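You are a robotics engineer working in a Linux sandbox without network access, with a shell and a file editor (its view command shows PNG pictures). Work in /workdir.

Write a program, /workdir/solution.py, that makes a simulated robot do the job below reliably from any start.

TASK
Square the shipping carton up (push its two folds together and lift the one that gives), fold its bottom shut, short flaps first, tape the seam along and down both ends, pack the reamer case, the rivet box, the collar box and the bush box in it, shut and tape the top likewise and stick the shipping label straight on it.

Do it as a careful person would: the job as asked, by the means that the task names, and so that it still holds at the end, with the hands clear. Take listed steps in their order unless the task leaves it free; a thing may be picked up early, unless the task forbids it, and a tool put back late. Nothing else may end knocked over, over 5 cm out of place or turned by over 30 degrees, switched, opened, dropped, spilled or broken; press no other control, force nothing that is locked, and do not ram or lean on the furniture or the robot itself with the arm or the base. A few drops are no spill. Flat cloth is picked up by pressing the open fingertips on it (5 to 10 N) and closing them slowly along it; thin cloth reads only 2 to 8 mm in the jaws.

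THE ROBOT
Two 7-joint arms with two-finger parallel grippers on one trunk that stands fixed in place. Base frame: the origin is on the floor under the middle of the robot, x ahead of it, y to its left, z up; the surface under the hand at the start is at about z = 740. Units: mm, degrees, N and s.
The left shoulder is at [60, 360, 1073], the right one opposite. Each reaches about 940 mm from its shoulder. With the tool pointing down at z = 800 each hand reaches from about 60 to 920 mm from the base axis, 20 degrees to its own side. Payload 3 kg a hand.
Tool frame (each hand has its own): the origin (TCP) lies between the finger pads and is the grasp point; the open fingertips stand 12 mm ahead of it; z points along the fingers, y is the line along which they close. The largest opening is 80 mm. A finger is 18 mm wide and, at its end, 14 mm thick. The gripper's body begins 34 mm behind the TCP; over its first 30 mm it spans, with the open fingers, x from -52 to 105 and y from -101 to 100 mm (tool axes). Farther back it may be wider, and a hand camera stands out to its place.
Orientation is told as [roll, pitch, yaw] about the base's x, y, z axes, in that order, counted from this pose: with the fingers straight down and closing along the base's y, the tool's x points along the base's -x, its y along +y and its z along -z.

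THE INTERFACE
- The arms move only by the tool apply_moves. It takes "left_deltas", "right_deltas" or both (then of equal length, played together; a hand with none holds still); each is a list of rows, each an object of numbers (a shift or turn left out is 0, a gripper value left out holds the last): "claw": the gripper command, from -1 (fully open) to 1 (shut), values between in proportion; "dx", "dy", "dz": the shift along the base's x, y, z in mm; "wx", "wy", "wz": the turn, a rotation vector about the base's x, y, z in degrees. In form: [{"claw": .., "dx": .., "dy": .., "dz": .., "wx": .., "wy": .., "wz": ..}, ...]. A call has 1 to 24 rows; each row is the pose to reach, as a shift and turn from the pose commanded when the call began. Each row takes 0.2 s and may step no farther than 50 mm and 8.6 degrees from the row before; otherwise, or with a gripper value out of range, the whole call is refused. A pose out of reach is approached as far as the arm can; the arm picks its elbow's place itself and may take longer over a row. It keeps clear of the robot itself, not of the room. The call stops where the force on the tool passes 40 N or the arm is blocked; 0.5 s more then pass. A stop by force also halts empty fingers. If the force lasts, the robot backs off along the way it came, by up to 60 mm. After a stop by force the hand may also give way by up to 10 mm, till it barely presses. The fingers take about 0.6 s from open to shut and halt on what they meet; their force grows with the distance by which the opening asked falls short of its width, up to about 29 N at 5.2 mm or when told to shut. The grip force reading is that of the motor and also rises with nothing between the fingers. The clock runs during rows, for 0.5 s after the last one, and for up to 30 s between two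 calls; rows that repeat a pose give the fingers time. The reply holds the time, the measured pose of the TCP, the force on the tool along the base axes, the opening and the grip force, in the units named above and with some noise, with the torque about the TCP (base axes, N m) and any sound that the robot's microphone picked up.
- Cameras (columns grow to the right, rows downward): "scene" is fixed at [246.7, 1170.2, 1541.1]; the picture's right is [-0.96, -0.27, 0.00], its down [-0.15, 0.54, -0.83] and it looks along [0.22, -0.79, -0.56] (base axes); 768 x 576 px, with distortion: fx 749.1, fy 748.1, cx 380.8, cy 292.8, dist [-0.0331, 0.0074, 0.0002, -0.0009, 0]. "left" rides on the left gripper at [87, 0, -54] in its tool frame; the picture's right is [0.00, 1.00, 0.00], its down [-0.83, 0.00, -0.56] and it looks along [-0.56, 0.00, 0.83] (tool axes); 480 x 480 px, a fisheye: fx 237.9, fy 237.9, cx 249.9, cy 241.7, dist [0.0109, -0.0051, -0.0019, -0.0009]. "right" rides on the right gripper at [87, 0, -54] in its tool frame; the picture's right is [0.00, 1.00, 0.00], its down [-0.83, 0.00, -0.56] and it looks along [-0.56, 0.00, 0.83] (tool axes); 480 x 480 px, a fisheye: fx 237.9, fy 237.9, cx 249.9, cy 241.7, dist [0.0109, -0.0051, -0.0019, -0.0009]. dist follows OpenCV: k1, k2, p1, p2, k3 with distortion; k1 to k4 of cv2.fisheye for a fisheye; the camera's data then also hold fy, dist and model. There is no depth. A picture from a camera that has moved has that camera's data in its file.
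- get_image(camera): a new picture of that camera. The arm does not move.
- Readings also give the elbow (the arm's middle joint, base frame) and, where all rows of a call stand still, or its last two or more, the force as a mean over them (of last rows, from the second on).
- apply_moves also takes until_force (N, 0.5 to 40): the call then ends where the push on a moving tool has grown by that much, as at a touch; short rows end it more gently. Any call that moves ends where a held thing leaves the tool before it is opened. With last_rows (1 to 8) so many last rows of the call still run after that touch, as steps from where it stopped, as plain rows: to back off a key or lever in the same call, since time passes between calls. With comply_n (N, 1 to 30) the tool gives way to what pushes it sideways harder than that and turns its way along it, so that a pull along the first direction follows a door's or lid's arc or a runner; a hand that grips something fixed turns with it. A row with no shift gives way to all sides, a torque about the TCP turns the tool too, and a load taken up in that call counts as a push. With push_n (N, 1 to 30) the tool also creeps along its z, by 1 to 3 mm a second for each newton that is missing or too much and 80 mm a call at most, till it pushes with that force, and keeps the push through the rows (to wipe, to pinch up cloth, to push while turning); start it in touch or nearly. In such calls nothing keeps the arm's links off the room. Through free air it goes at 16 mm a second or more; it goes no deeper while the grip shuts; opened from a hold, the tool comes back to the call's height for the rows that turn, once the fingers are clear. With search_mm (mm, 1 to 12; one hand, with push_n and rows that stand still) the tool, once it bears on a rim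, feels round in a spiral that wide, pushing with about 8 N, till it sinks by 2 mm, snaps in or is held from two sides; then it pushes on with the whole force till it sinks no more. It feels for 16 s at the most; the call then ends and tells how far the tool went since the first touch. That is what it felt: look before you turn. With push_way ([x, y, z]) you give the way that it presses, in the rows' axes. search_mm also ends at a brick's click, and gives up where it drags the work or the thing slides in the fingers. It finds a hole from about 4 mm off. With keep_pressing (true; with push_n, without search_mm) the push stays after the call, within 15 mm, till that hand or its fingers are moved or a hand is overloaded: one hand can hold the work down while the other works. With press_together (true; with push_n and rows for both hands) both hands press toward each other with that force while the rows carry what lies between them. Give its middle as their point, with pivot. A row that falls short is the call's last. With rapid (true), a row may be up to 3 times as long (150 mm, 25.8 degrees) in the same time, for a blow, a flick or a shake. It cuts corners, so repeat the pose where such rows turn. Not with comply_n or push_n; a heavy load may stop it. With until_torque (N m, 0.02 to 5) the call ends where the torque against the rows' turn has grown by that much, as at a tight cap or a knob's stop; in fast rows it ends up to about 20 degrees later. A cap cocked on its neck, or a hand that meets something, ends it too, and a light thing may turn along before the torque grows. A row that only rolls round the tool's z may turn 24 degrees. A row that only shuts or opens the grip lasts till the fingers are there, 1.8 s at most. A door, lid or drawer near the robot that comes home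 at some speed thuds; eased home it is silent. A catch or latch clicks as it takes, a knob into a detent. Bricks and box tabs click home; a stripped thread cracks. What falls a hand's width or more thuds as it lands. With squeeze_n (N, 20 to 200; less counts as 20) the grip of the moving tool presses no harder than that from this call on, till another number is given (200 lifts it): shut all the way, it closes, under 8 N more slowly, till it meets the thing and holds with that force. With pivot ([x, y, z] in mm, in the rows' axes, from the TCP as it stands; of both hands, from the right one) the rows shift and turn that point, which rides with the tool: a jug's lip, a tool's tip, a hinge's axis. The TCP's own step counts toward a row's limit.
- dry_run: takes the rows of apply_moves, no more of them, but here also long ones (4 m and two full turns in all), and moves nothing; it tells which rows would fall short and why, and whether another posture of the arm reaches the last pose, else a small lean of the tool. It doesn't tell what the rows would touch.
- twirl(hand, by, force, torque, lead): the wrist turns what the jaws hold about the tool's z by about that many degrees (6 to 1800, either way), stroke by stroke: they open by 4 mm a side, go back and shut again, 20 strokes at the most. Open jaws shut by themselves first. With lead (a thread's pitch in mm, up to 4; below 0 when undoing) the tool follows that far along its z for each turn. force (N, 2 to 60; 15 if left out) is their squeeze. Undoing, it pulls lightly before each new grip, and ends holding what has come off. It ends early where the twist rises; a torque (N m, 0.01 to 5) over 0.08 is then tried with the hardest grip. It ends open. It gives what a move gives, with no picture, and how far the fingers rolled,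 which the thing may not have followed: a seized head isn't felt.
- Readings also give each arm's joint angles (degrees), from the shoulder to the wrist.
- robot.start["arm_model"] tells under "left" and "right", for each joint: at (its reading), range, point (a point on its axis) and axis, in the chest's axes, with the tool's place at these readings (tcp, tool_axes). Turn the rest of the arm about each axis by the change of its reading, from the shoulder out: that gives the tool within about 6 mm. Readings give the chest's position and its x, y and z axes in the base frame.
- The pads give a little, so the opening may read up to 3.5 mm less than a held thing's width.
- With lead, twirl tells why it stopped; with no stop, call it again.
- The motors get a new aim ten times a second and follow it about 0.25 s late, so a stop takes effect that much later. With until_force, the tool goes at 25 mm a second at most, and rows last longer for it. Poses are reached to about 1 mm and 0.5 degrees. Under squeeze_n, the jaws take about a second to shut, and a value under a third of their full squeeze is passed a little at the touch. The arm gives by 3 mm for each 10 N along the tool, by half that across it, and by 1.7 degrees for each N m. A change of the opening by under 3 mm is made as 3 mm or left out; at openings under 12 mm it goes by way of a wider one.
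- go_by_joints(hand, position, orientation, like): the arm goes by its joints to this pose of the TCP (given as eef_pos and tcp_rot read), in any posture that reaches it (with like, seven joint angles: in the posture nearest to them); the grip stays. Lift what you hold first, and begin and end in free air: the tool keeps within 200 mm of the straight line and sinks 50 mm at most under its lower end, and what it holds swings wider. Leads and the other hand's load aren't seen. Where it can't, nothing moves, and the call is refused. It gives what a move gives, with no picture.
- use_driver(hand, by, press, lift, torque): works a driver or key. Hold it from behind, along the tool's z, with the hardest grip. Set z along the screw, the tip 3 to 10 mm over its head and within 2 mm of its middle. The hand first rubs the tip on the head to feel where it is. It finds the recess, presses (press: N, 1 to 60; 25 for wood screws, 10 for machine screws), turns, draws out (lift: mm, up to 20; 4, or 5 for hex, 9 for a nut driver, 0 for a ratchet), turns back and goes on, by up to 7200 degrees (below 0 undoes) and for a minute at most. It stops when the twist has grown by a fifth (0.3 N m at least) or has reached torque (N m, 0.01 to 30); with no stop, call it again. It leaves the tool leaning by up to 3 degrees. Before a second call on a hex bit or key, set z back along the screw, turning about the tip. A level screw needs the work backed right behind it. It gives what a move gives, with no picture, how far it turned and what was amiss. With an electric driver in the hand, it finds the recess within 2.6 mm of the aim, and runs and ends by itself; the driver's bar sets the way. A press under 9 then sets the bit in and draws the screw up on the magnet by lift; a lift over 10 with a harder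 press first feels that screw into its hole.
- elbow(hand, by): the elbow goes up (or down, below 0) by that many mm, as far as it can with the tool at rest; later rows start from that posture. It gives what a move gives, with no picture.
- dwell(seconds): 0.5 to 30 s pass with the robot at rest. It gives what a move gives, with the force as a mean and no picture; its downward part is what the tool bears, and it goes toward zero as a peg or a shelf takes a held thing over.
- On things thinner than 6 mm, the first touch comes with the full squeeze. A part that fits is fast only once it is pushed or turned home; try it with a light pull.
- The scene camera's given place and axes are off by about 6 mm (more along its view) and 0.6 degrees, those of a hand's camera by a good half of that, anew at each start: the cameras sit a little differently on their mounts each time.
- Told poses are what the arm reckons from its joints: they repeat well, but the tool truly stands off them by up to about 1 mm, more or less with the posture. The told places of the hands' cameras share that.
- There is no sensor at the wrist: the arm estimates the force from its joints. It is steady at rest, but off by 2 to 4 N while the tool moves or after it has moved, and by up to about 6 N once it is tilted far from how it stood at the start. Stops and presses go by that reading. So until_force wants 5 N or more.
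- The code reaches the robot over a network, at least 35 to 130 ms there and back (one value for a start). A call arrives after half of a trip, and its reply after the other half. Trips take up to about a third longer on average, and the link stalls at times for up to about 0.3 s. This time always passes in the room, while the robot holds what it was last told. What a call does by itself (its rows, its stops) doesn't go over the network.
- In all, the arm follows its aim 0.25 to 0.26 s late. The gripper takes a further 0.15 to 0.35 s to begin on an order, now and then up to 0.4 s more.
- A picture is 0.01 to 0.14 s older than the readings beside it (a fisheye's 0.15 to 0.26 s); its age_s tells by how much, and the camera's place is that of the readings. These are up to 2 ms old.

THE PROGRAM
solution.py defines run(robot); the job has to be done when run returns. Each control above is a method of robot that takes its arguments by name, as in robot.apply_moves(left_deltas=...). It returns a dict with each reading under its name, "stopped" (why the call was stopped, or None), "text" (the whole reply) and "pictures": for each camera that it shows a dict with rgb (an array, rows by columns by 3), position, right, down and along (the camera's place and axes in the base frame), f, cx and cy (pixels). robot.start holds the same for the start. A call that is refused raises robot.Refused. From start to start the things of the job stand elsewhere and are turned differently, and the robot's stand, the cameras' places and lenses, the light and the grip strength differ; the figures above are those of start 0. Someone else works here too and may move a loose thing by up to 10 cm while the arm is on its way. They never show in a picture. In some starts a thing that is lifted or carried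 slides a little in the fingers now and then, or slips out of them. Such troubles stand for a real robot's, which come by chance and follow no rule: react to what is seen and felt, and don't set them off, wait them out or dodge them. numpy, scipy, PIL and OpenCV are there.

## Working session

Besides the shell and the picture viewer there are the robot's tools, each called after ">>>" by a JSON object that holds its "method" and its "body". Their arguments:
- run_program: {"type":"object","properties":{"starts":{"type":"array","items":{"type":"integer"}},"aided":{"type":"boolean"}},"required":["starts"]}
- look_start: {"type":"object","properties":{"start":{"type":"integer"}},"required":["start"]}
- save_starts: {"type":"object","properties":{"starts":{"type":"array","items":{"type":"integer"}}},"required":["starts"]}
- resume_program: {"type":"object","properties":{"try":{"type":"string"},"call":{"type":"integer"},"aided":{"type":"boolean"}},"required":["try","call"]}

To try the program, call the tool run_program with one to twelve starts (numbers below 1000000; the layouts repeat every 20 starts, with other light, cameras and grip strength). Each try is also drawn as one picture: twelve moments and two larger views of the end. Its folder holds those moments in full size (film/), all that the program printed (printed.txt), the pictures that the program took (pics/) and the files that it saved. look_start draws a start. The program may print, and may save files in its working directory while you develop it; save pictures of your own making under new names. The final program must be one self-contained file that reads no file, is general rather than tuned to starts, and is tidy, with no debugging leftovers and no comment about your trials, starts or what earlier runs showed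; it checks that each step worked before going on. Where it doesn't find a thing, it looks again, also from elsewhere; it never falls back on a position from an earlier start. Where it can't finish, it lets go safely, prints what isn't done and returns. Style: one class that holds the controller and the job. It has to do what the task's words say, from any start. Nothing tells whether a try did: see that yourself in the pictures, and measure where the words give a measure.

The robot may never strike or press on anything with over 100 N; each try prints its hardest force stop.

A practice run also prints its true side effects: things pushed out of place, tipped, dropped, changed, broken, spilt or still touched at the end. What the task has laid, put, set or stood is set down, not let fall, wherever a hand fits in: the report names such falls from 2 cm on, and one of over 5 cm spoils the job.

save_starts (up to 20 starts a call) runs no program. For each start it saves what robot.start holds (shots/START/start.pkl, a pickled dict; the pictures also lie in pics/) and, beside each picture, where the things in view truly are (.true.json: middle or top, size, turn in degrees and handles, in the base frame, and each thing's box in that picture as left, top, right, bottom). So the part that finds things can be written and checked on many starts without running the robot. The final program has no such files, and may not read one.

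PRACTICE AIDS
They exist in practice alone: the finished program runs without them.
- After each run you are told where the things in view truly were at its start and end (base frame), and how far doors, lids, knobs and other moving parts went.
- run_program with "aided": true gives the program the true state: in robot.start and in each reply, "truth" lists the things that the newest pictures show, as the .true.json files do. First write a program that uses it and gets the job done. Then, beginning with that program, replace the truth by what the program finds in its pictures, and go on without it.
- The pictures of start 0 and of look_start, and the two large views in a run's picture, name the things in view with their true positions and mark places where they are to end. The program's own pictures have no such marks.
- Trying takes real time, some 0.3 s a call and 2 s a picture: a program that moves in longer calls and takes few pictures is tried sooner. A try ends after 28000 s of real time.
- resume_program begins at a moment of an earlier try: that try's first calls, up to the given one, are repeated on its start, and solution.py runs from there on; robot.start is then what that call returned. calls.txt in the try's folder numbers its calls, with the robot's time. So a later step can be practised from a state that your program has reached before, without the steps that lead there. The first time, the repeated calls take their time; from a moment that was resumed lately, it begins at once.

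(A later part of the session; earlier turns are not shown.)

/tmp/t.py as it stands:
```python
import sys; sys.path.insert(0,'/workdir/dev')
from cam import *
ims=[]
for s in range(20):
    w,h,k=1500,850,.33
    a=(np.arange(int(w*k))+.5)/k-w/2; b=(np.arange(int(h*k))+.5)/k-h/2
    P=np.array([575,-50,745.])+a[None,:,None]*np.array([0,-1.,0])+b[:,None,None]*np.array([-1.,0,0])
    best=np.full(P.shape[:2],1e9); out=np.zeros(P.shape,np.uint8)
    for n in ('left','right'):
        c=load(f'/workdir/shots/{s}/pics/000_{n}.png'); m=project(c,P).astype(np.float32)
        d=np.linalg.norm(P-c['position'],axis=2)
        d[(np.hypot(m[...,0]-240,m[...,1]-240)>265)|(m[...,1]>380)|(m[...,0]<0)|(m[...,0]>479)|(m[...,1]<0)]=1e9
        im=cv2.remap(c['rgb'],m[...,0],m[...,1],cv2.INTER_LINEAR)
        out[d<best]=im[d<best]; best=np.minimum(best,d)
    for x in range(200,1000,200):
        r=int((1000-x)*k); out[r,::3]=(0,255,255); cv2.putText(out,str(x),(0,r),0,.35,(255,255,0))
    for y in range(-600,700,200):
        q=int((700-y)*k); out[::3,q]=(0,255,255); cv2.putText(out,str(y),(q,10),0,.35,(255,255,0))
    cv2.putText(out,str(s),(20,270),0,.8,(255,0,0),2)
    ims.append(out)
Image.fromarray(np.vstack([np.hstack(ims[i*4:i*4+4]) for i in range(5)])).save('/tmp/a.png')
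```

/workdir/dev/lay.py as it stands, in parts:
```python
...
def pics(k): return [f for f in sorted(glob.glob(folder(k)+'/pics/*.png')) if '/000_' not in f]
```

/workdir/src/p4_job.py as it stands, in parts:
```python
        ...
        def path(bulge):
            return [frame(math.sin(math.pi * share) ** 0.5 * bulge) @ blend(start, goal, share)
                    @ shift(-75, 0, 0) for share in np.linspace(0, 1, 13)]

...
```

```bash
cd /workdir/src; cat aid.py; cat lay.py | head -60; cd ../dev; cat cam.py v.py lay.py mont.py; cat ../lg; ls ../runs | tail -50
```

```text
import time
np.set_printoptions(precision=1,suppress=True,linewidth=200)
class Dev(Packer):
    TRUTH=True
    def __init__(s,robot):
        s.f=open('log.txt','a'); s.n=0; s.T={}; s.note(robot.start); super().__init__(robot)
    def log(s,*a): print(*a,file=s.f,flush=True)
    def note(s,o):
        if o.get('truth'): s.fresh={t['name'].replace('shipping carton ',''):t for t in o['truth']}; s.T.update(s.fresh)
    def call(s,name,**kw):
        import sys
        o=super().call(name,**kw); s.n+=1; s.note(o)
        f=sys._getframe(1)
        while f.f_code.co_name in('call','play','move','one','both','grip','travel','look','pic'): f=f.f_back
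        if 'left_eef_pos' in o and name!='get_image':
            hs=[h for h in HANDS if h+'_deltas' in kw or kw.get('hand')==h] or HANDS
            s.log(f"#{s.n} t={o['time_s']} {f.f_code.co_name}",*[f"{h[0].upper()} {np.round(o[h+'_eef_pos']).astype(int)} {np.round(o[h+'_tcp_rot']).astype(int)} F{np.round(o[h+'_ft_force']).astype(int)} M{o[h+'_torque']} o{o[h+'_opening']:.0f} Q{np.round(o[h+'_joint angles']).astype(int)}" for h in hs],o['stopped'] or '',
              *[f'{k}: {v}' for k,v in o.items() if not any(k.startswith(p) for p in('left_','right_','chest','time_s','stopped','text','truth','pictures','right joints','left joints'))])
        return o
    def pic(s,c='scene'):
        o=s.call('get_image',camera=c); out=[]
        for t in o.get('truth') or []:
            n=t['name']
            if n=='shipping carton': out.insert(0,f"carton {t['centre']} yaw {t['yaw']} tilt {t['tilt']}")
            elif n=='shipping label' and t['centre'][2]!=815: out.insert(0,f"LABEL {t['centre']} yaw {t['yaw']} tilt {t['tilt']} z {t['foot_top_z']}")
            elif 'now' in t: out.append(''.join(w[0] for w in n.split()[2:]).replace('bbf','Bb').replace('btf','Bt').replace('bw','Bw')+f"={t['now']:.1f}")
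        s.log(f'#{s.n} PIC',c,' '.join(sorted(out))); return o
    def tf(s,n,dz=0,dyaw=0,key='centre'):
        t=s.T[n]; p=t[key] if key=='centre' else t[key][0]
        return level(p[0],p[1],p[2]+dz,t['yaw']+dyaw)
    def nominal(s):
        s.gun=level(417,-492,769); s.label=level(727,-385,815); s.leaflet=level(784,-35,TABLE); s.near_edge=310; s.left_edge=460
        s.boxes={'reamer case':level(722,-3,764,-104),'rivet box':level(564,312,776,-18),'collar box':level(654,226,776,-5),'bush box':level(416,327,774,-97)}
        s.choose_spot(); s.log('spot',s.spot)
    def known(s,k):
        import json
        T=json.loads(LAY)[str(k)]; s.T.update({n:t for n,t in T.items() if n not in s.T}); L=T['leaflet']
        s.leaflet=level(*L['centre'][:2],740,L['yaw']+90)@shift(-L['size'][1]/2,0,0); s.gun=s.tf('red tape gun',key='handles'); s.label=s.tf('shipping label',0,90)
        s.near_edge=s.leaflet[0,3]-430; s.left_edge=min(T[n]['centre'][1] for n in T if 'tray' in n)-130; s.boxes={n:s.tf(n,BOXES[n][2]/2) for n in BOXES}; s.choose_spot(); s.log('spot',s.spot)
    def which(s):
        import json
        D=json.loads(LAY); return min(D,key=lambda k:sum(np.abs(np.subtract(D[k][n]['centre'],s.T[n]['centre'])).sum() for n in s.T if n in D[k]))
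    def find_box(s,name,hand): s.pic(hand); s.boxes[name]=s.tf(name,BOXES[name][2]/2); s.log('   ',name,s.T[name]['centre'],s.T[name]['yaw'],s.T[name]['tilt'])
    def find_gun(s): s.pic('right'); s.gun=s.tf('red tape gun',key='handles')
    def find_flat(s):
        s.pic('scene'); M={'shipping carton':(0,0),'back wall':(150,0),'front top flap':(0,89),'front bottom flap':(0,-89),'back top flap':(150,89),'back bottom flap':(150,-89),'left wall':(-30,0),'left top flap':(-30,85),'left bottom flap':(-30,-85)}
        a=np.array([complex(*M[n]) for n in M if n in s.fresh]); b=np.array([complex(*s.fresh[n]['centre'][:2]) for n in M if n in s.fresh])
        r=np.sum((b-b.mean())*np.conj(a-a.mean())); r/=abs(r); o=b.mean()-r*a.mean(); s.carton=level(o.real,o.imag,TABLE,np.degrees(np.angle(r))); s.log('    F',s.carton[:3,3],yaw_of(s.carton))
    def find_carton(s,kind):
        s.pic('scene'); F=s.fresh; w=F['left wall']['now'] if 'left wall' in F else 180-F['back wall']['now'] if 'back wall' in F else 90
        C={n:np.array(F[n]['centre'][:2],float) for n in('shipping carton','back wall','left wall','right wall') if n in F}
        if 'shipping carton' in C and 'back wall' in C: m=(C['shipping carton']+C['back wall'])/2; yaw=F['shipping carton']['yaw']
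        elif 'left wall' in C and 'right wall' in C: m=(C['left wall']+C['right wall'])/2; d=C['left wall']-C['right wall']; yaw=math.degrees(math.atan2(d[1],d[0]))
        else:
            s.log('   only',list(C)); n='shipping carton' if 'shipping carton' in C else 'back wall'
            yaw=F[n]['yaw'] if 'yaw' in F[n] else math.degrees(math.atan2(F[n]['axis'][1],F[n]['axis'][0]))+90
            v=np.array([-sin(yaw),cos(yaw)]); m=C[n]-76.5*v*np.sign(v@(C[n]-s.carton[:2,3]))
        s.carton=level(m[0],m[1],s.carton[2,3],wrap(yaw,180,yaw_of(s.carton))); s.log('    K',s.carton[:3,3],yaw_of(s.carton),'shear',w)
def dev(job):
    def run(robot):
        s=Dev(robot)
        try: job(s)
        except Trouble as e:
            s.log('TROUBLE',e,s.now['text'][:0]); s.pic('scene'); s.pic('left'); s.pic('right')
    return run
LAY='{"0": {"shipping carton": {"centre": [502.0, 198.0, 742.0], "yaw": -80.0, "size": [210.0, 101.0, 4.0]}, "reamer case": {"centre": [762.0, 32.0, 752.0], "yaw": -178.0, "size": [125.0, 40.0, 24.0]}, "rivet box": {"centre": [483.0, 490.0, 758.0], "yaw": 35.0, "size": [85.0, 55.0, 36.0]}, "collar box": {"centre": [728.0, 250.0, 758.0], "yaw": 88.0, "size": [70.0, 50.0, 36.0]}, "bush box": {"centre": [656.0, 422.0, 757.0], "yaw": 131.0, "size": [60.0, 45.0, 34.0]}, "shipping label": {"centre": [786.0, -208.0, 815.0], "yaw": -75.0, "size": [76.0, 114.0, 0.0]}, "red tape gun": {"centre": [553.0, -261.0, 769.0], "yaw": 18.0, "size": [307.0, 125.0, 58.0], "handles": [[470.0, -306.0, 769.0]]}, "label feeder": {"centre": [811.0, -201.0, 777.0], "yaw": -75.0, "size": [120.0, 118.0, 75.0]}, "leaflet": {"centre": [944.0, 136.0, 873.0], "yaw": -90.0, "size": [420.0, 193.0, 265.0]}, "green tray": {"centre": [492.0, 753.0, 757.0], "yaw": -90.0, "size": [175.0, 175.0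, 35.0]}, "red tray": {"centre": [697.0, 750.0, 757.0], "yaw": -90.0, "size": [175.0, 175.0, 35.0]}}, "1": {"shipping carton": {"centre": [405.0, 57.0, 742.0], "yaw": -107.0, "size": [210.0, 101.0, 4.0]}, "reamer case": {"centre": [430.0, 303.0, 752.0], "yaw": 146.0, "size": [125.0, 40.0, 24.0]}, "rivet box": {"centre": [280.0, 281.0, 758.0], "yaw": -52.0, "size": [85.0, 55.0, 36.0]}, "collar box": {"centre": [592.0, 346.0, 758.0], "yaw": 5.0, "size": [70.0, 50.0, 36.0]}, "bush box": {"centre": [379.0, 450.0, 757.0], "yaw": -23.0, "size": [60.0, 45.0, 34.0]}, "shipping label": {"centre": [756.0, -206.0, 815.0], "yaw": -83.0, "size": [76.0, 114.0, 0.0]}, "red tape gun": {"centre": [515.0, -232.0, 769.0], "yaw": 7.0, "size": [307.0, 125.0, 58.0], "handles": [[425.0, -262.0, 769.0]]}, "leaflet": {"centre": [771.0, 102.0, 873.0], "yaw": -97.0, "size": [420.0, 193.0, 265.0]}, "label feeder": {"centre": [781.0, -202.0, 777.0], "yaw": -83.0, "size": [120.0, 118.0, 75.0]}, "green tray": {"centre": [342.0, 753.0, 757.0], "yaw": -90.0, "size": [175.0, 175.0, 35.0]}, "red tray": {"centre": [547.0, 750.0, 757.0], "yaw": -90.0, "size": [175.0, 175.0, 35.0]}}, "2": {"shipping carton": {"centre": [438.0, -53.0, 742.0], "yaw": -66.0, "size": [210.0, 101.0, 4.0]}, "reamer case": {"centre": [593.0, 319.0, 752.0], "yaw": -127.0, "size": [125.0, 40.0, 24.0]}, "rivet box": {"centre": [438.0, 159.0, 758.0], "yaw": 101.0, "size": [85.0, 55.0, 36.0]}, "collar box": {"centre": [526.0, 186.0, 758.0], "yaw": -107.0, "size": [70.0, 50.0, 36.0]}, "bush box": {"centre": [456.0, 360.0, 757.0], "yaw": -80.0, "size": [60.0, 45.0, 34.0]}, "shipping label": {"centre": [730.0, -368.0, 815.0], "yaw": -97.0, "size": [76.0, 114.0, 0.0]}, "red tape gun": {"centre": [511.0, -447.0, 769.0], "yaw": 14.0, "size":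 [307.0, 125.0, 58.0], "handles": [[425.0, -487.0, 769.0]]}, "label feeder": {"centre": [756.0, -371.0, 777.0], "yaw": -97.0, "size": [120.0, 118.0, 75.0]}, "leaflet": {"centre": [833.0, 62.0, 873.0], "yaw": -86.0, "size": [420.0, 193.0, 265.0]}, "green tray": {"centre": [442.0, 603.0, 757.0], "yaw": -90.0, "size": [175.0, 175.0, 35.0]}, "red tray": {"centre": [647.0, 600.0, 757.0], "yaw": -90.0, "size": [175.0, 175.0, 35.0]}}, "3": {"shipping carton": {"centre": [402.0, 20.0, 742.0], "yaw": -90.0, "size": [210.0, 101.0, 4.0]}, "reamer case": {"centre": [592.0, 120.0, 752.0], "yaw": 67.0, "size": [125.0, 40.0, 24.0]}, "rivet box": {"centre": [389.0, 286.0, 758.0], "yaw": -100.0, "size": [85.0, 55.0, 36.0]}, "collar box": {"centre": [243.0, 345.0, 758.0], "yaw": -82.0, "size": [70.0, 50.0, 36.0]}, "bush box": {"centre": [592.0, 274.0, 757.0], "yaw": 96.0, "size": [60.0, 45.0, 34.0]}, "shipping label": {"centre": [627.0, -335.0, 815.0], "yaw": -90.0, "size": [76.0, 114.0, 0.0]}, "leaflet": {"centre": [781.0, 15.0, 873.0], "yaw": -90.0, "size": [420.0, 193.0, 265.0]}, "label feeder": {"centre": [653.0, -335.0, 777.0], "yaw": -90.0, "size": [120.0, 118.0, 75.0]}, "red tape gun": {"centre": [411.0, -425.0, 769.0], "yaw": 0.0, "size": [307.0, 125.0, 58.0], "handles": [[317.0, -442.0, 769.0]]}, "green tray": {"centre": [342.0, 653.0, 757.0], "yaw": -90.0, "size": [175.0, 175.0, 35.0]}, "red tray": {"centre": [547.0, 650.0, 757.0], "yaw": -90.0, "size": [175.0, 175.0, 35.0]}}, "5": {"shipping carton": {"centre": [549.0, -183.0, 742.0], "yaw": -81.0, "size": [210.0, 101.0, 4.0]}, "reamer case": {"centre": [434.0, 62.0, 752.0], "yaw": 56.0, "size": [125.0, 40.0, 24.0]}, "rivet box": {"centre": [572.0, -14.0, 758.0], "yaw": 167.0, "size": [85.0, 55.0, 36.0]}, "collar box": {"centre":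 [620.0, 143.0, 758.0], "yaw": 136.0, "size": [70.0, 50.0, 36.0]}, "bush box": {"centre": [455.0, 328.0, 757.0], "yaw": 78.0, "size": [60.0, 45.0, 34.0]}, "shipping label": {"centre": [818.0, -415.0, 815.0], "yaw": -89.0, "size": [76.0, 114.0, 0.0]}, "red tape gun": {"centre": [576.0, -500.0, 769.0], "yaw": -15.0, "size": [307.0, 125.0, 58.0], "handles": [[481.0, -492.0, 769.0]]}, "label feeder": {"centre": [844.0, -415.0, 777.0], "yaw": -89.0, "size": [120.0, 118.0, 75.0]}, "green tray": {"centre": [492.0, 553.0, 757.0], "yaw": -90.0, "size": [175.0, 175.0, 35.0]}, "leaflet": {"centre": [923.0, 2.0, 873.0], "yaw": -92.0, "size": [420.0, 193.0, 265.0]}, "red tray": {"centre": [697.0, 550.0, 757.0], "yaw": -90.0, "size": [175.0, 175.0, 35.0]}}, "6": {"shipping carton": {"centre": [427.0, -86.0, 742.0], "yaw": -88.0, "size": [210.0, 101.0, 4.0]}, "reamer case": {"centre": [657.0, 74.0, 752.0], "yaw": 139.0, "size": [125.0, 40.0, 24.0]}, "rivet box": {"centre": [408.0, 181.0, 758.0], "yaw": 128.0, "size": [85.0, 55.0, 36.0]}, "collar box": {"centre": [636.0, 186.0, 758.0], "yaw": 132.0, "size": [70.0, 50.0, 36.0]}, "bush box": {"centre": [507.0, 168.0, 757.0], "yaw": -17.0, "size": [60.0, 45.0, 34.0]}, "shipping label": {"centre": [677.0, -385.0, 815.0], "yaw": -90.0, "size": [76.0, 114.0, 0.0]}, "red tape gun": {"centre": [461.0, -475.0, 769.0], "yaw": 0.0, "size": [307.0, 125.0, 58.0], "handles": [[367.0, -492.0, 769.0]]}, "label feeder": {"centre": [703.0, -385.0, 777.0], "yaw": -90.0, "size": [120.0, 118.0, 75.0]}, "leaflet": {"centre": [831.0, -35.0, 873.0], "yaw": -90.0, "size": [420.0, 193.0, 265.0]}, "green tray": {"centre": [392.0, 603.0, 757.0], "yaw": -90.0, "size": [175.0, 175.0, 35.0]}, "red tray": {"centre": [597.0, 600.0, 757.0], "yaw": -90.0, "size": [175.0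, 175.0, 35.0]}}, "8": {"shipping carton": {"centre": [409.0, -21.0, 742.0], "yaw": -1.0, "size": [210.0, 101.0, 4.0]}, "reamer case": {"centre": [549.0, 213.0, 752.0], "yaw": 46.0, "size": [125.0, 40.0, 24.0]}, "rivet box": {"centre": [367.0, 171.0, 758.0], "yaw": 75.0, "size": [85.0, 55.0, 36.0]}, "collar box": {"centre": [485.0, 438.0, 758.0], "yaw": -164.0, "size": [70.0, 50.0, 36.0]}, "bush box": {"centre": [439.0, 277.0, 757.0], "yaw": -52.0, "size": [60.0, 45.0, 34.0]}, "shipping label": {"centre": [677.0, -275.0, 815.0], "yaw": -101.0, "size": [76.0, 114.0, 0.0]}, "leaflet": {"centre": [780.0, 52.0, 873.0], "yaw": -88.0, "size": [420.0, 193.0, 265.0]}, "label feeder": {"centre": [702.0, -280.0, 777.0], "yaw": -101.0, "size": [120.0, 118.0, 75.0]}, "red tape gun": {"centre": [439.0, -386.0, 769.0], "yaw": 12.0, "size": [307.0, 125.0, 58.0], "handles": [[351.0, -423.0, 769.0]]}, "red tray": {"centre": [547.0, 700.0, 757.0], "yaw": -90.0, "size": [175.0, 175.0, 35.0]}, "green tray": {"centre": [342.0, 703.0, 757.0], "yaw": -90.0, "size": [175.0, 175.0, 35.0]}}, "9": {"shipping carton": {"centre": [475.0, -37.0, 742.0], "yaw": -83.0, "size": [210.0, 101.0, 4.0]}, "reamer case": {"centre": [626.0, 129.0, 752.0], "yaw": -179.0, "size": [125.0, 40.0, 24.0]}, "rivet box": {"centre": [529.0, 349.0, 758.0], "yaw": 178.0, "size": [85.0, 55.0, 36.0]}, "collar box": {"centre": [534.0, 244.0, 758.0], "yaw": -62.0, "size": [70.0, 50.0, 36.0]}, "bush box": {"centre": [415.0, 234.0, 757.0], "yaw": 104.0, "size": [60.0, 45.0, 34.0]}, "shipping label": {"centre": [795.0, -364.0, 815.0], "yaw": -70.0, "size": [76.0, 114.0, 0.0]}, "red tape gun": {"centre": [502.0, -456.0, 769.0], "yaw": -20.0, "size": [307.0, 125.0, 58.0], "handles": [[408.0, -440.0, 769.0]]}, "label feeder": {"centre":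 [819.0, -355.0, 777.0], "yaw": -70.0, "size": [120.0, 118.0, 75.0]}, "green tray": {"centre": [442.0, 603.0, 757.0], "yaw": -90.0, "size": [175.0, 175.0, 35.0]}, "leaflet": {"centre": [886.0, 28.0, 873.0], "yaw": -92.0, "size": [420.0, 193.0, 265.0]}, "red tray": {"centre": [647.0, 600.0, 757.0], "yaw": -90.0, "size": [175.0, 175.0, 35.0]}}, "10": {"reamer case": {"centre": [553.0, 458.0, 752.0], "yaw": -26.0, "size": [125.0, 40.0, 24.0]}, "rivet box": {"centre": [421.0, 272.0, 758.0], "yaw": 112.0, "size": [85.0, 55.0, 36.0]}, "collar box": {"centre": [565.0, 241.0, 758.0], "yaw": 65.0, "size": [70.0, 50.0, 36.0]}, "bush box": {"centre": [425.0, 373.0, 757.0], "yaw": 178.0, "size": [60.0, 45.0, 34.0]}, "shipping label": {"centre": [730.0, -305.0, 815.0], "yaw": -105.0, "size": [76.0, 114.0, 0.0]}, "red tape gun": {"centre": [505.0, -390.0, 769.0], "yaw": 1.0, "size": [307.0, 125.0, 58.0], "handles": [[412.0, -409.0, 769.0]]}, "label feeder": {"centre": [755.0, -311.0, 777.0], "yaw": -105.0, "size": [120.0, 118.0, 75.0]}, "shipping carton": {"centre": [547.0, -24.0, 742.0], "yaw": -138.0, "size": [210.0, 101.0, 4.0]}, "leaflet": {"centre": [844.0, 30.0, 873.0], "yaw": -78.0, "size": [420.0, 193.0, 265.0]}, "red tray": {"centre": [647.0, 700.0, 757.0], "yaw": -90.0, "size": [175.0, 175.0, 35.0]}, "green tray": {"centre": [442.0, 703.0, 757.0], "yaw": -90.0, "size": [175.0, 175.0, 35.0]}}, "11": {"shipping carton": {"centre": [616.0, -34.0, 742.0], "yaw": -63.0, "size": [210.0, 101.0, 4.0]}, "reamer case": {"centre": [616.0, 282.0, 752.0], "yaw": -1.0, "size": [125.0, 40.0, 24.0]}, "rivet box": {"centre": [434.0, 351.0, 758.0], "yaw": -25.0, "size": [85.0, 55.0, 36.0]}, "collar box": {"centre": [737.0, 242.0, 758.0], "yaw": 79.0, "size": [70.0, 50.0, 36.0]}, "bush box": {"centre":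 [646.0, 155.0, 757.0], "yaw": -19.0, "size": [60.0, 45.0, 34.0]}, "shipping label": {"centre": [801.0, -379.0, 815.0], "yaw": -80.0, "size": [76.0, 114.0, 0.0]}, "red tape gun": {"centre": [554.0, -508.0, 769.0], "yaw": -13.0, "size": [307.0, 125.0, 58.0], "handles": [[459.0, -504.0, 769.0]]}, "label feeder": {"centre": [827.0, -375.0, 777.0], "yaw": -80.0, "size": [120.0, 118.0, 75.0]}, "green tray": {"centre": [492.0, 603.0, 757.0], "yaw": -90.0, "size": [175.0, 175.0, 35.0]}, "leaflet": {"centre": [943.0, -5.0, 873.0], "yaw": -91.0, "size": [420.0, 193.0, 265.0]}, "red tray": {"centre": [697.0, 600.0, 757.0], "yaw": -90.0, "size": [175.0, 175.0, 35.0]}}, "13": {"shipping carton": {"centre": [522.0, 33.0, 742.0], "yaw": -101.0, "size": [210.0, 101.0, 4.0]}, "reamer case": {"centre": [537.0, 205.0, 752.0], "yaw": 18.0, "size": [125.0, 40.0, 24.0]}, "rivet box": {"centre": [309.0, 338.0, 758.0], "yaw": -95.0, "size": [85.0, 55.0, 36.0]}, "collar box": {"centre": [494.0, 333.0, 758.0], "yaw": 39.0, "size": [70.0, 50.0, 36.0]}, "bush box": {"centre": [392.0, 192.0, 757.0], "yaw": 166.0, "size": [60.0, 45.0, 34.0]}, "shipping label": {"centre": [685.0, -335.0, 815.0], "yaw": -115.0, "size": [76.0, 114.0, 0.0]}, "red tape gun": {"centre": [412.0, -359.0, 769.0], "yaw": 7.0, "size": [307.0, 125.0, 58.0], "handles": [[321.0, -387.0, 769.0]]}, "label feeder": {"centre": [709.0, -346.0, 777.0], "yaw": -115.0, "size": [120.0, 118.0, 75.0]}, "leaflet": {"centre": [777.0, 2.0, 873.0], "yaw": -94.0, "size": [420.0, 193.0, 265.0]}, "green tray": {"centre": [342.0, 653.0, 757.0], "yaw": -90.0, "size": [175.0, 175.0, 35.0]}, "red tray": {"centre": [547.0, 650.0, 757.0], "yaw": -90.0, "size": [175.0, 175.0, 35.0]}}, "14": {"shipping carton": {"centre": [377.0, -59.0, 742.0], "yaw": -89.0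, "size": [210.0, 101.0, 4.0]}, "reamer case": {"centre": [457.0, 288.0, 752.0], "yaw": -137.0, "size": [125.0, 40.0, 24.0]}, "rivet box": {"centre": [578.0, 226.0, 758.0], "yaw": -101.0, "size": [85.0, 55.0, 36.0]}, "collar box": {"centre": [308.0, 158.0, 758.0], "yaw": -179.0, "size": [70.0, 50.0, 36.0]}, "bush box": {"centre": [329.0, 259.0, 757.0], "yaw": 126.0, "size": [60.0, 45.0, 34.0]}, "shipping label": {"centre": [651.0, -352.0, 815.0], "yaw": -121.0, "size": [76.0, 114.0, 0.0]}, "leaflet": {"centre": [734.0, 62.0, 873.0], "yaw": -91.0, "size": [420.0, 193.0, 265.0]}, "red tape gun": {"centre": [412.0, -432.0, 769.0], "yaw": 13.0, "size": [307.0, 125.0, 58.0], "handles": [[325.0, -469.0, 769.0]]}, "label feeder": {"centre": [674.0, -366.0, 777.0], "yaw": -121.0, "size": [120.0, 118.0, 75.0]}, "red tray": {"centre": [547.0, 600.0, 757.0], "yaw": -90.0, "size": [175.0, 175.0, 35.0]}, "green tray": {"centre": [342.0, 603.0, 757.0], "yaw": -90.0, "size": [175.0, 175.0, 35.0]}}, "15": {"shipping carton": {"centre": [402.0, 20.0, 742.0], "yaw": -90.0, "size": [210.0, 101.0, 4.0]}, "reamer case": {"centre": [606.0, 31.0, 752.0], "yaw": -27.0, "size": [125.0, 40.0, 24.0]}, "rivet box": {"centre": [355.0, 185.0, 758.0], "yaw": -12.0, "size": [85.0, 55.0, 36.0]}, "collar box": {"centre": [431.0, 399.0, 758.0], "yaw": -66.0, "size": [70.0, 50.0, 36.0]}, "bush box": {"centre": [553.0, 153.0, 757.0], "yaw": 5.0, "size": [60.0, 45.0, 34.0]}, "shipping label": {"centre": [627.0, -335.0, 815.0], "yaw": -90.0, "size": [76.0, 114.0, 0.0]}, "label feeder": {"centre": [653.0, -335.0, 777.0], "yaw": -90.0, "size": [120.0, 118.0, 75.0]}, "leaflet": {"centre": [781.0, 15.0, 873.0], "yaw": -90.0, "size": [420.0, 193.0, 265.0]}, "red tape gun": {"centre": [411.0, -425.0, 769.0], "yaw":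 0.0, "size": [307.0, 125.0, 58.0], "handles": [[317.0, -442.0, 769.0]]}, "green tray": {"centre": [342.0, 653.0, 757.0], "yaw": -90.0, "size": [175.0, 175.0, 35.0]}, "red tray": {"centre": [547.0, 650.0, 757.0], "yaw": -90.0, "size": [175.0, 175.0, 35.0]}}, "16": {"shipping carton": {"centre": [502.0, -30.0, 742.0], "yaw": -90.0, "size": [210.0, 101.0, 4.0]}, "reamer case": {"centre": [722.0, -3.0, 752.0], "yaw": -104.0, "size": [125.0, 40.0, 24.0]}, "rivet box": {"centre": [564.0, 312.0, 758.0], "yaw": -18.0, "size": [85.0, 55.0, 36.0]}, "collar box": {"centre": [654.0, 226.0, 758.0], "yaw": -5.0, "size": [70.0, 50.0, 36.0]}, "bush box": {"centre": [416.0, 327.0, 757.0], "yaw": -97.0, "size": [60.0, 45.0, 34.0]}, "shipping label": {"centre": [727.0, -385.0, 815.0], "yaw": -90.0, "size": [76.0, 114.0, 0.0]}, "label feeder": {"centre": [753.0, -385.0, 777.0], "yaw": -90.0, "size": [120.0, 118.0, 75.0]}, "red tray": {"centre": [647.0, 600.0, 757.0], "yaw": -90.0, "size": [175.0, 175.0, 35.0]}, "red tape gun": {"centre": [511.0, -475.0, 769.0], "yaw": 0.0, "size": [307.0, 125.0, 58.0], "handles": [[417.0, -492.0, 769.0]]}, "green tray": {"centre": [442.0, 603.0, 757.0], "yaw": -90.0, "size": [175.0, 175.0, 35.0]}, "leaflet": {"centre": [881.0, -35.0, 873.0], "yaw": -90.0, "size": [420.0, 193.0, 265.0]}}, "17": {"shipping carton": {"centre": [488.0, -132.0, 742.0], "yaw": -110.0, "size": [210.0, 101.0, 4.0]}, "reamer case": {"centre": [564.0, 84.0, 752.0], "yaw": -72.0, "size": [125.0, 40.0, 24.0]}, "rivet box": {"centre": [341.0, 49.0, 758.0], "yaw": 167.0, "size": [85.0, 55.0, 36.0]}, "collar box": {"centre": [389.0, 264.0, 758.0], "yaw": -48.0, "size": [70.0, 50.0, 36.0]}, "bush box": {"centre": [541.0, 223.0, 757.0], "yaw": 17.0, "size": [60.0, 45.0, 34.0]}, "shipping label":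 {"centre": [672.0, -452.0, 815.0], "yaw": -80.0, "size": [76.0, 114.0, 0.0]}, "label feeder": {"centre": [698.0, -448.0, 777.0], "yaw": -80.0, "size": [120.0, 118.0, 75.0]}, "leaflet": {"centre": [739.0, -42.0, 873.0], "yaw": -92.0, "size": [420.0, 193.0, 265.0]}, "red tape gun": {"centre": [392.0, -500.0, 769.0], "yaw": 7.0, "size": [307.0, 125.0, 58.0], "handles": [[302.0, -529.0, 769.0]]}, "red tray": {"centre": [547.0, 550.0, 757.0], "yaw": -90.0, "size": [175.0, 175.0, 35.0]}, "green tray": {"centre": [342.0, 553.0, 757.0], "yaw": -90.0, "size": [175.0, 175.0, 35.0]}}, "18": {"shipping carton": {"centre": [414.0, -50.0, 742.0], "yaw": -104.0, "size": [210.0, 101.0, 4.0]}, "reamer case": {"centre": [625.0, -40.0, 752.0], "yaw": -93.0, "size": [125.0, 40.0, 24.0]}, "rivet box": {"centre": [544.0, 151.0, 758.0], "yaw": -99.0, "size": [85.0, 55.0, 36.0]}, "collar box": {"centre": [365.0, 202.0, 758.0], "yaw": 81.0, "size": [70.0, 50.0, 36.0]}, "bush box": {"centre": [469.0, 248.0, 757.0], "yaw": -94.0, "size": [60.0, 45.0, 34.0]}, "shipping label": {"centre": [646.0, -398.0, 815.0], "yaw": -59.0, "size": [76.0, 114.0, 0.0]}, "label feeder": {"centre": [669.0, -385.0, 777.0], "yaw": -59.0, "size": [120.0, 118.0, 75.0]}, "red tape gun": {"centre": [391.0, -455.0, 769.0], "yaw": -4.0, "size": [307.0, 125.0, 58.0], "handles": [[296.0, -466.0, 769.0]]}, "leaflet": {"centre": [791.0, -69.0, 873.0], "yaw": -89.0, "size": [420.0, 193.0, 265.0]}, "red tray": {"centre": [547.0, 600.0, 757.0], "yaw": -90.0, "size": [175.0, 175.0, 35.0]}, "green tray": {"centre": [342.0, 603.0, 757.0], "yaw": -90.0, "size": [175.0, 175.0, 35.0]}}, "19": {"shipping carton": {"centre": [424.0, 18.0, 742.0], "yaw": -74.0, "size": [210.0, 101.0, 4.0]}, "reamer case": {"centre": [582.0, 239.0, 752.0],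 "yaw": -124.0, "size": [125.0, 40.0, 24.0]}, "rivet box": {"centre": [332.0, 197.0, 758.0], "yaw": -38.0, "size": [85.0, 55.0, 36.0]}, "collar box": {"centre": [526.0, 371.0, 758.0], "yaw": -50.0, "size": [70.0, 50.0, 36.0]}, "bush box": {"centre": [339.0, 395.0, 757.0], "yaw": 139.0, "size": [60.0, 45.0, 34.0]}, "shipping label": {"centre": [698.0, -368.0, 815.0], "yaw": -98.0, "size": [76.0, 114.0, 0.0]}, "leaflet": {"centre": [800.0, 27.0, 873.0], "yaw": -98.0, "size": [420.0, 193.0, 265.0]}, "label feeder": {"centre": [724.0, -372.0, 777.0], "yaw": -98.0, "size": [120.0, 118.0, 75.0]}, "red tape gun": {"centre": [442.0, -398.0, 769.0], "yaw": -5.0, "size": [307.0, 125.0, 58.0], "handles": [[347.0, -408.0, 769.0]]}, "green tray": {"centre": [392.0, 653.0, 757.0], "yaw": -90.0, "size": [175.0, 175.0, 35.0]}, "red tray": {"centre": [597.0, 650.0, 757.0], "yaw": -90.0, "size": [175.0, 175.0, 35.0]}}}'
import numpy as np, json, cv2
from PIL import Image
def load(path):
    c=json.load(open(path.replace('.png','.json')))
    for k in ('position','right','down','along','dist'): c[k]=np.array(c[k],float)
    c['rgb']=np.array(Image.open(path).convert('RGB')); return c
def project(c,P):
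    P=np.asarray(P,float)-c['position']
    x,y,z=P@c['right'],P@c['down'],P@c['along']; k=c['dist']
    if c['model']=='fisheye':
        r=np.hypot(x,y)+1e-9; t=np.arctan2(r,z); t2=t*t
        d=t*(1+t2*(k[0]+t2*(k[1]+t2*(k[2]+t2*k[3]))))/r
        u,v=x*d,y*d
    else:
        x,y=x/z,y/z; r2=x*x+y*y; g=1+r2*(k[0]+r2*(k[1]+r2*k[4]))
        u=x*g+2*k[2]*x*y+k[3]*(r2+2*x*x); v=y*g+k[2]*(r2+2*y*y)+2*k[3]*x*y
    return np.stack([c['f']*u+c['cx'],c['fy']*v+c['cy']],-1)
def ray(c,uv):
    uv=np.asarray(uv,float).reshape(-1,1,2); K=np.array([[c['f'],0,c['cx']],[0,c['fy'],c['cy']],[0,0,1]])
    n=(cv2.fisheye.undistortPoints(uv,K,c['dist']) if c['model']=='fisheye' else cv2.undistortPoints(uv,K,c['dist'])).reshape(-1,2)
    d=n[:,:1]*c['right']+n[:,1:]*c['down']+c['along']
    return d/np.linalg.norm(d,axis=1,keepdims=True)
def plane(c,o,ex,ey,w,h,s):
    """picture of the plane through o; columns along ex, rows along ey; s px per mm"""
    a=(np.arange(int(w*s))+.5)/s-w/2; b=(np.arange(int(h*s))+.5)/s-h/2
    P=np.array(o,float)+a[None,:,None]*np.array(ex,float)+b[:,None,None]*np.array(ey,float)
    m=project(c,P).astype(np.float32)
    return cv2.remap(c['rgb'],m[...,0],m[...,1],cv2.INTER_CUBIC)
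def grid(im,o2,w,h,s,sx=1,sy=1,step=10):
    im=im.copy()
    for v in range(int(np.ceil((o2[0]-w/2)/step))*step,int(o2[0]+w/2),step):
        x=int(round((sx*(v-o2[0])+w/2)*s)); im[:,x:x+1]=(im[:,x:x+1]*.6+np.array([0,255,255])*.4); 
        if v%(2*step)==0: cv2.putText(im,str(v),(x-14,12),0,.4,(255,255,0))
    for v in range(int(np.ceil((o2[1]-h/2)/step))*step,int(o2[1]+h/2),step):
        y=int(round((sy*(v-o2[1])+h/2)*s)); im[y:y+1]=(im[y:y+1]*.6+np.array([0,255,255])*.4)
        if v%(2*step)==0: cv2.putText(im,str(v),(0,y+4),0,.4,(255,255,0))
    return im
import json
CAM=tool([87,0,-54],[-.56,0,.83],x=Y)
def eye(p,tilt,yaw):
    """tool pose with the camera at p, looking tilt degrees ahead of straight down"""
    R=rot(Z,yaw)@rot(Y,34-tilt)@DOWN
    return frame(np.array(p,float)-R@CAM[:3,3],R)
class Job(Base): pass
def wrap(a,p=180): return (a+p/2)%p-p/2
@guard
def run(s):
    s.joints(); s.log(s.now['left_eef_pos'],s.now['left_tcp_rot'],s.now['right_eef_pos'],s.now['right_tcp_rot'])
    s.move(left=eye([470,230,1200],15,0),right=eye([470,-230,1200],15,0),claw=1,hold=2); s.joints()
    s.log('GRIP',s.now['left_grip_force'],s.now['right_grip_force'])
    s.pic('left',0); s.pic('right',0)
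    for y in(-100,40):
        s.move(left=eye([520,210-1.*y,1050],25,y),right=eye([520,-210+1.*y,1050],25,-y),claw=-1,hold=1); s.joints(); s.pic('left',0); s.pic('right',0)
    T=s.T; c=T['shipping carton']; C=np.array(c['centre'])+rot(Z,c['yaw'])@[75,0,0]
    g=T['red tape gun']; G=frame(g['handles'][0],rot(Z,g['yaw']))
    s.move(left=frame([450,380,1100],DOWN),right=G@tool([90,0,190],-Z,x=-X),hold=1); s.pic('right',0)
    l=T['shipping label']; L=frame(l['centre'],rot(Z,l['yaw']+90))
    s.move(right=L@tool([-30,0,140],-Z,x=-X),hold=1); s.pic('right',0)
    s.move(right=eye([C[0]-60,C[1],1100],15,0) if C[1]<60 else frame([450,-380,1100],DOWN),left=eye([C[0]-60,C[1],1100],15,0) if C[1]>=60 else s.aim['left'],hold=1); s.pic('right' if C[1]<60 else 'left',0)
    s.move(right=frame([450,-380,1100],DOWN)); 
    for n in('reamer case','rivet box','collar box','bush box'):
        b=T[n]; y=wrap(b['yaw']+45)-45
        P=frame([*b['centre'][:2],920],rpy(0,0,y))
        if math.hypot(P[0,3]-60,P[1,3]-360)<300: P=turn(Y,25,P[:3,3]-120*Z)@P
        try: s.move(left=P,hold=1)
        except Halt: pass
        s.pic('left',0); json.dump(s.T,open('truth.json','w'))
    json.dump(s.T,open('truth.json','w'))
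import json,glob,os,numpy as np
def folder(k): return sorted(glob.glob(f'/workdir/runs/03[456]_start{k}'))[-1]
def truth(k):
    T={}
    for f in glob.glob(f'/workdir/shots/{k}/pics/*.true.json'):
        d=json.load(open(f))
        for t in (d if isinstance(d,list) else d.get('things',d.get('truth'))): T[t['name'].replace('shipping carton ','')]=t
    p=folder(k)+'/truth.json'
    if os.path.exists(p): T.update(json.load(open(p)))
    return T
def pics(k): return [f for f in sorted(glob.glob(folder(k)+'/pics/*.png')) if '/000_' not in f]
import sys
from PIL import Image, ImageDraw
# usage: mont.py out cols size files...
out,cols,size=sys.argv[1],int(sys.argv[2]),int(sys.argv[3]); fs=sys.argv[4:]
ims=[]
for f in fs:
    im=Image.open(f).convert('RGB'); k=size/im.width
    im=im.resize((size,int(im.height*k)),Image.LANCZOS)
    ImageDraw.Draw(im).text((4,4),f.split('/')[-1],fill=(255,255,0))
    ims.append(im)
h=max(i.height for i in ims)
W=Image.new('RGB',(cols*size,h*((len(ims)+cols-1)//cols)))
for i,im in enumerate(ims): W.paste(im,((i%cols)*size,(i//cols)*h))
W.save(out)
#!/bin/bash
d=$(ls -d /workdir/runs/${1}* | tail -1); sed 's/M\[[^]]*\]//g; s/Q\[[^]]*\]//g; s/  */ /g; s/\[ /[/g' $d/log.txt | cut -c1-${2:-230}
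015_start16
016_start16
017_start16
018_start16
019_start16
020_start16
021_start16
022_start16
023_start16
024_start16
025_start16
026_start16
027_start16
028_start16
029_start16
030_start16
031_start16
032_start16
033_start16
034_start0
034_start1
035_start1
035_start10
035_start11
035_start12
035_start2
035_start3
035_start4
035_start5
035_start6
035_start7
035_start8
035_start9
036_start13
036_start14
036_start15
036_start16
036_start17
036_start18
036_start19
037_start16
038_start16
039_start16
040_start10
040_start8
041_start16
042_start16
043_start16
044_start16
045_start16
```

```bash
cd /workdir; ls runs/036_start16/pics | head -40; cat runs/036_start16/pics/$(ls runs/036_start16/pics | grep json | sed -n 4p); python3 dev/mont.py /tmp/a.png 4 480 $(python3 -c "
import sys; sys.path.insert(0,'dev'); import lay; print(*lay.pics(16)[:12])"); cat src/t.py
```

```text
000_left.json
000_left.png
000_right.json
000_right.png
000_scene.json
000_scene.png
002_left.json
002_left.png
003_right.json
003_right.png
006_left.json
006_left.png
007_right.json
007_right.png
009_left.json
009_left.png
010_right.json
010_right.png
013_right.json
013_right.png
015_right.json
015_right.png
017_right.json
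017_right.png
022_left.json
022_left.png
024_left.json
024_left.png
026_left.json
026_left.png
029_left.json
029_left.png
{"position": [471.3, 229.6, 1199.4], "right": [0.0008, 1.0, 0.0002], "down": [0.9652, -0.0009, 0.2615], "along": [0.2615, -0.0001, -0.9652], "f": 237.9, "cx": 249.9, "cy": 241.7, "fy": 237.9, "dist": [0.0109, -0.0051, -0.0019, -0.0009], "model": "fisheye", "age_s": 0.204}@dev
def run(s):
    s.nominal(); s.carton=level(561,3.5,ON_BOTTOM,-0.5)
    L=s.label
    def P(F,p,x,z,y=0): 
        a=np.array([cos(p),0,-sin(p)]); return F@tool(np.array([x,y,z])-12*a,a,-Y)
    s.travel(left=tool((561,260,890),(0,-sin(25),-cos(25)),(0,cos(25),-sin(25))))
    s.travel(right=P(L,57,-55,70),height=950,opening=40)
    s.move(right=P(L,57,-55,3),mm=15)
    s.move(right=P(L,57,-31,3),mm=4,until_force=10)
    s.move(right=P(L,57,-36,12),mm=3,hold=1); s.pic('right')
    s.grip('right',0,4); s.pic('right')
    s.move(right=[P(L,57,-30,35),P(L,57,-15,75),P(L,57,-10,130)],mm=6,hold=1); s.pic('right')
    T=s.carton@shift(0,37,52)
    s.travel(right=P(T,35,-20,110),height=980,hold=2); s.pic('right'); s.pic('left')
    s.move(right=P(T,35,-17,70),mm=5,hold=2); s.pic('left')
    s.move(right=P(T,38,-27,50),mm=4,hold=2); s.pic('left')
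    s.move(right=P(T,45,-35,28),mm=4,hold=2); s.pic('left')
    s.move(right=P(T,52,-37,14),mm=3,hold=2); s.pic('left'); s.pic('right')
    s.grip('right',8,3); s.pic('right')
    s.move(right=P(T,52,-60,30),mm=3,hold=2); s.pic('right'); s.pic('left')
    s.move(right=P(T,52,-110,90),mm=8,hold=2); s.pic('left'); s.pic()
```

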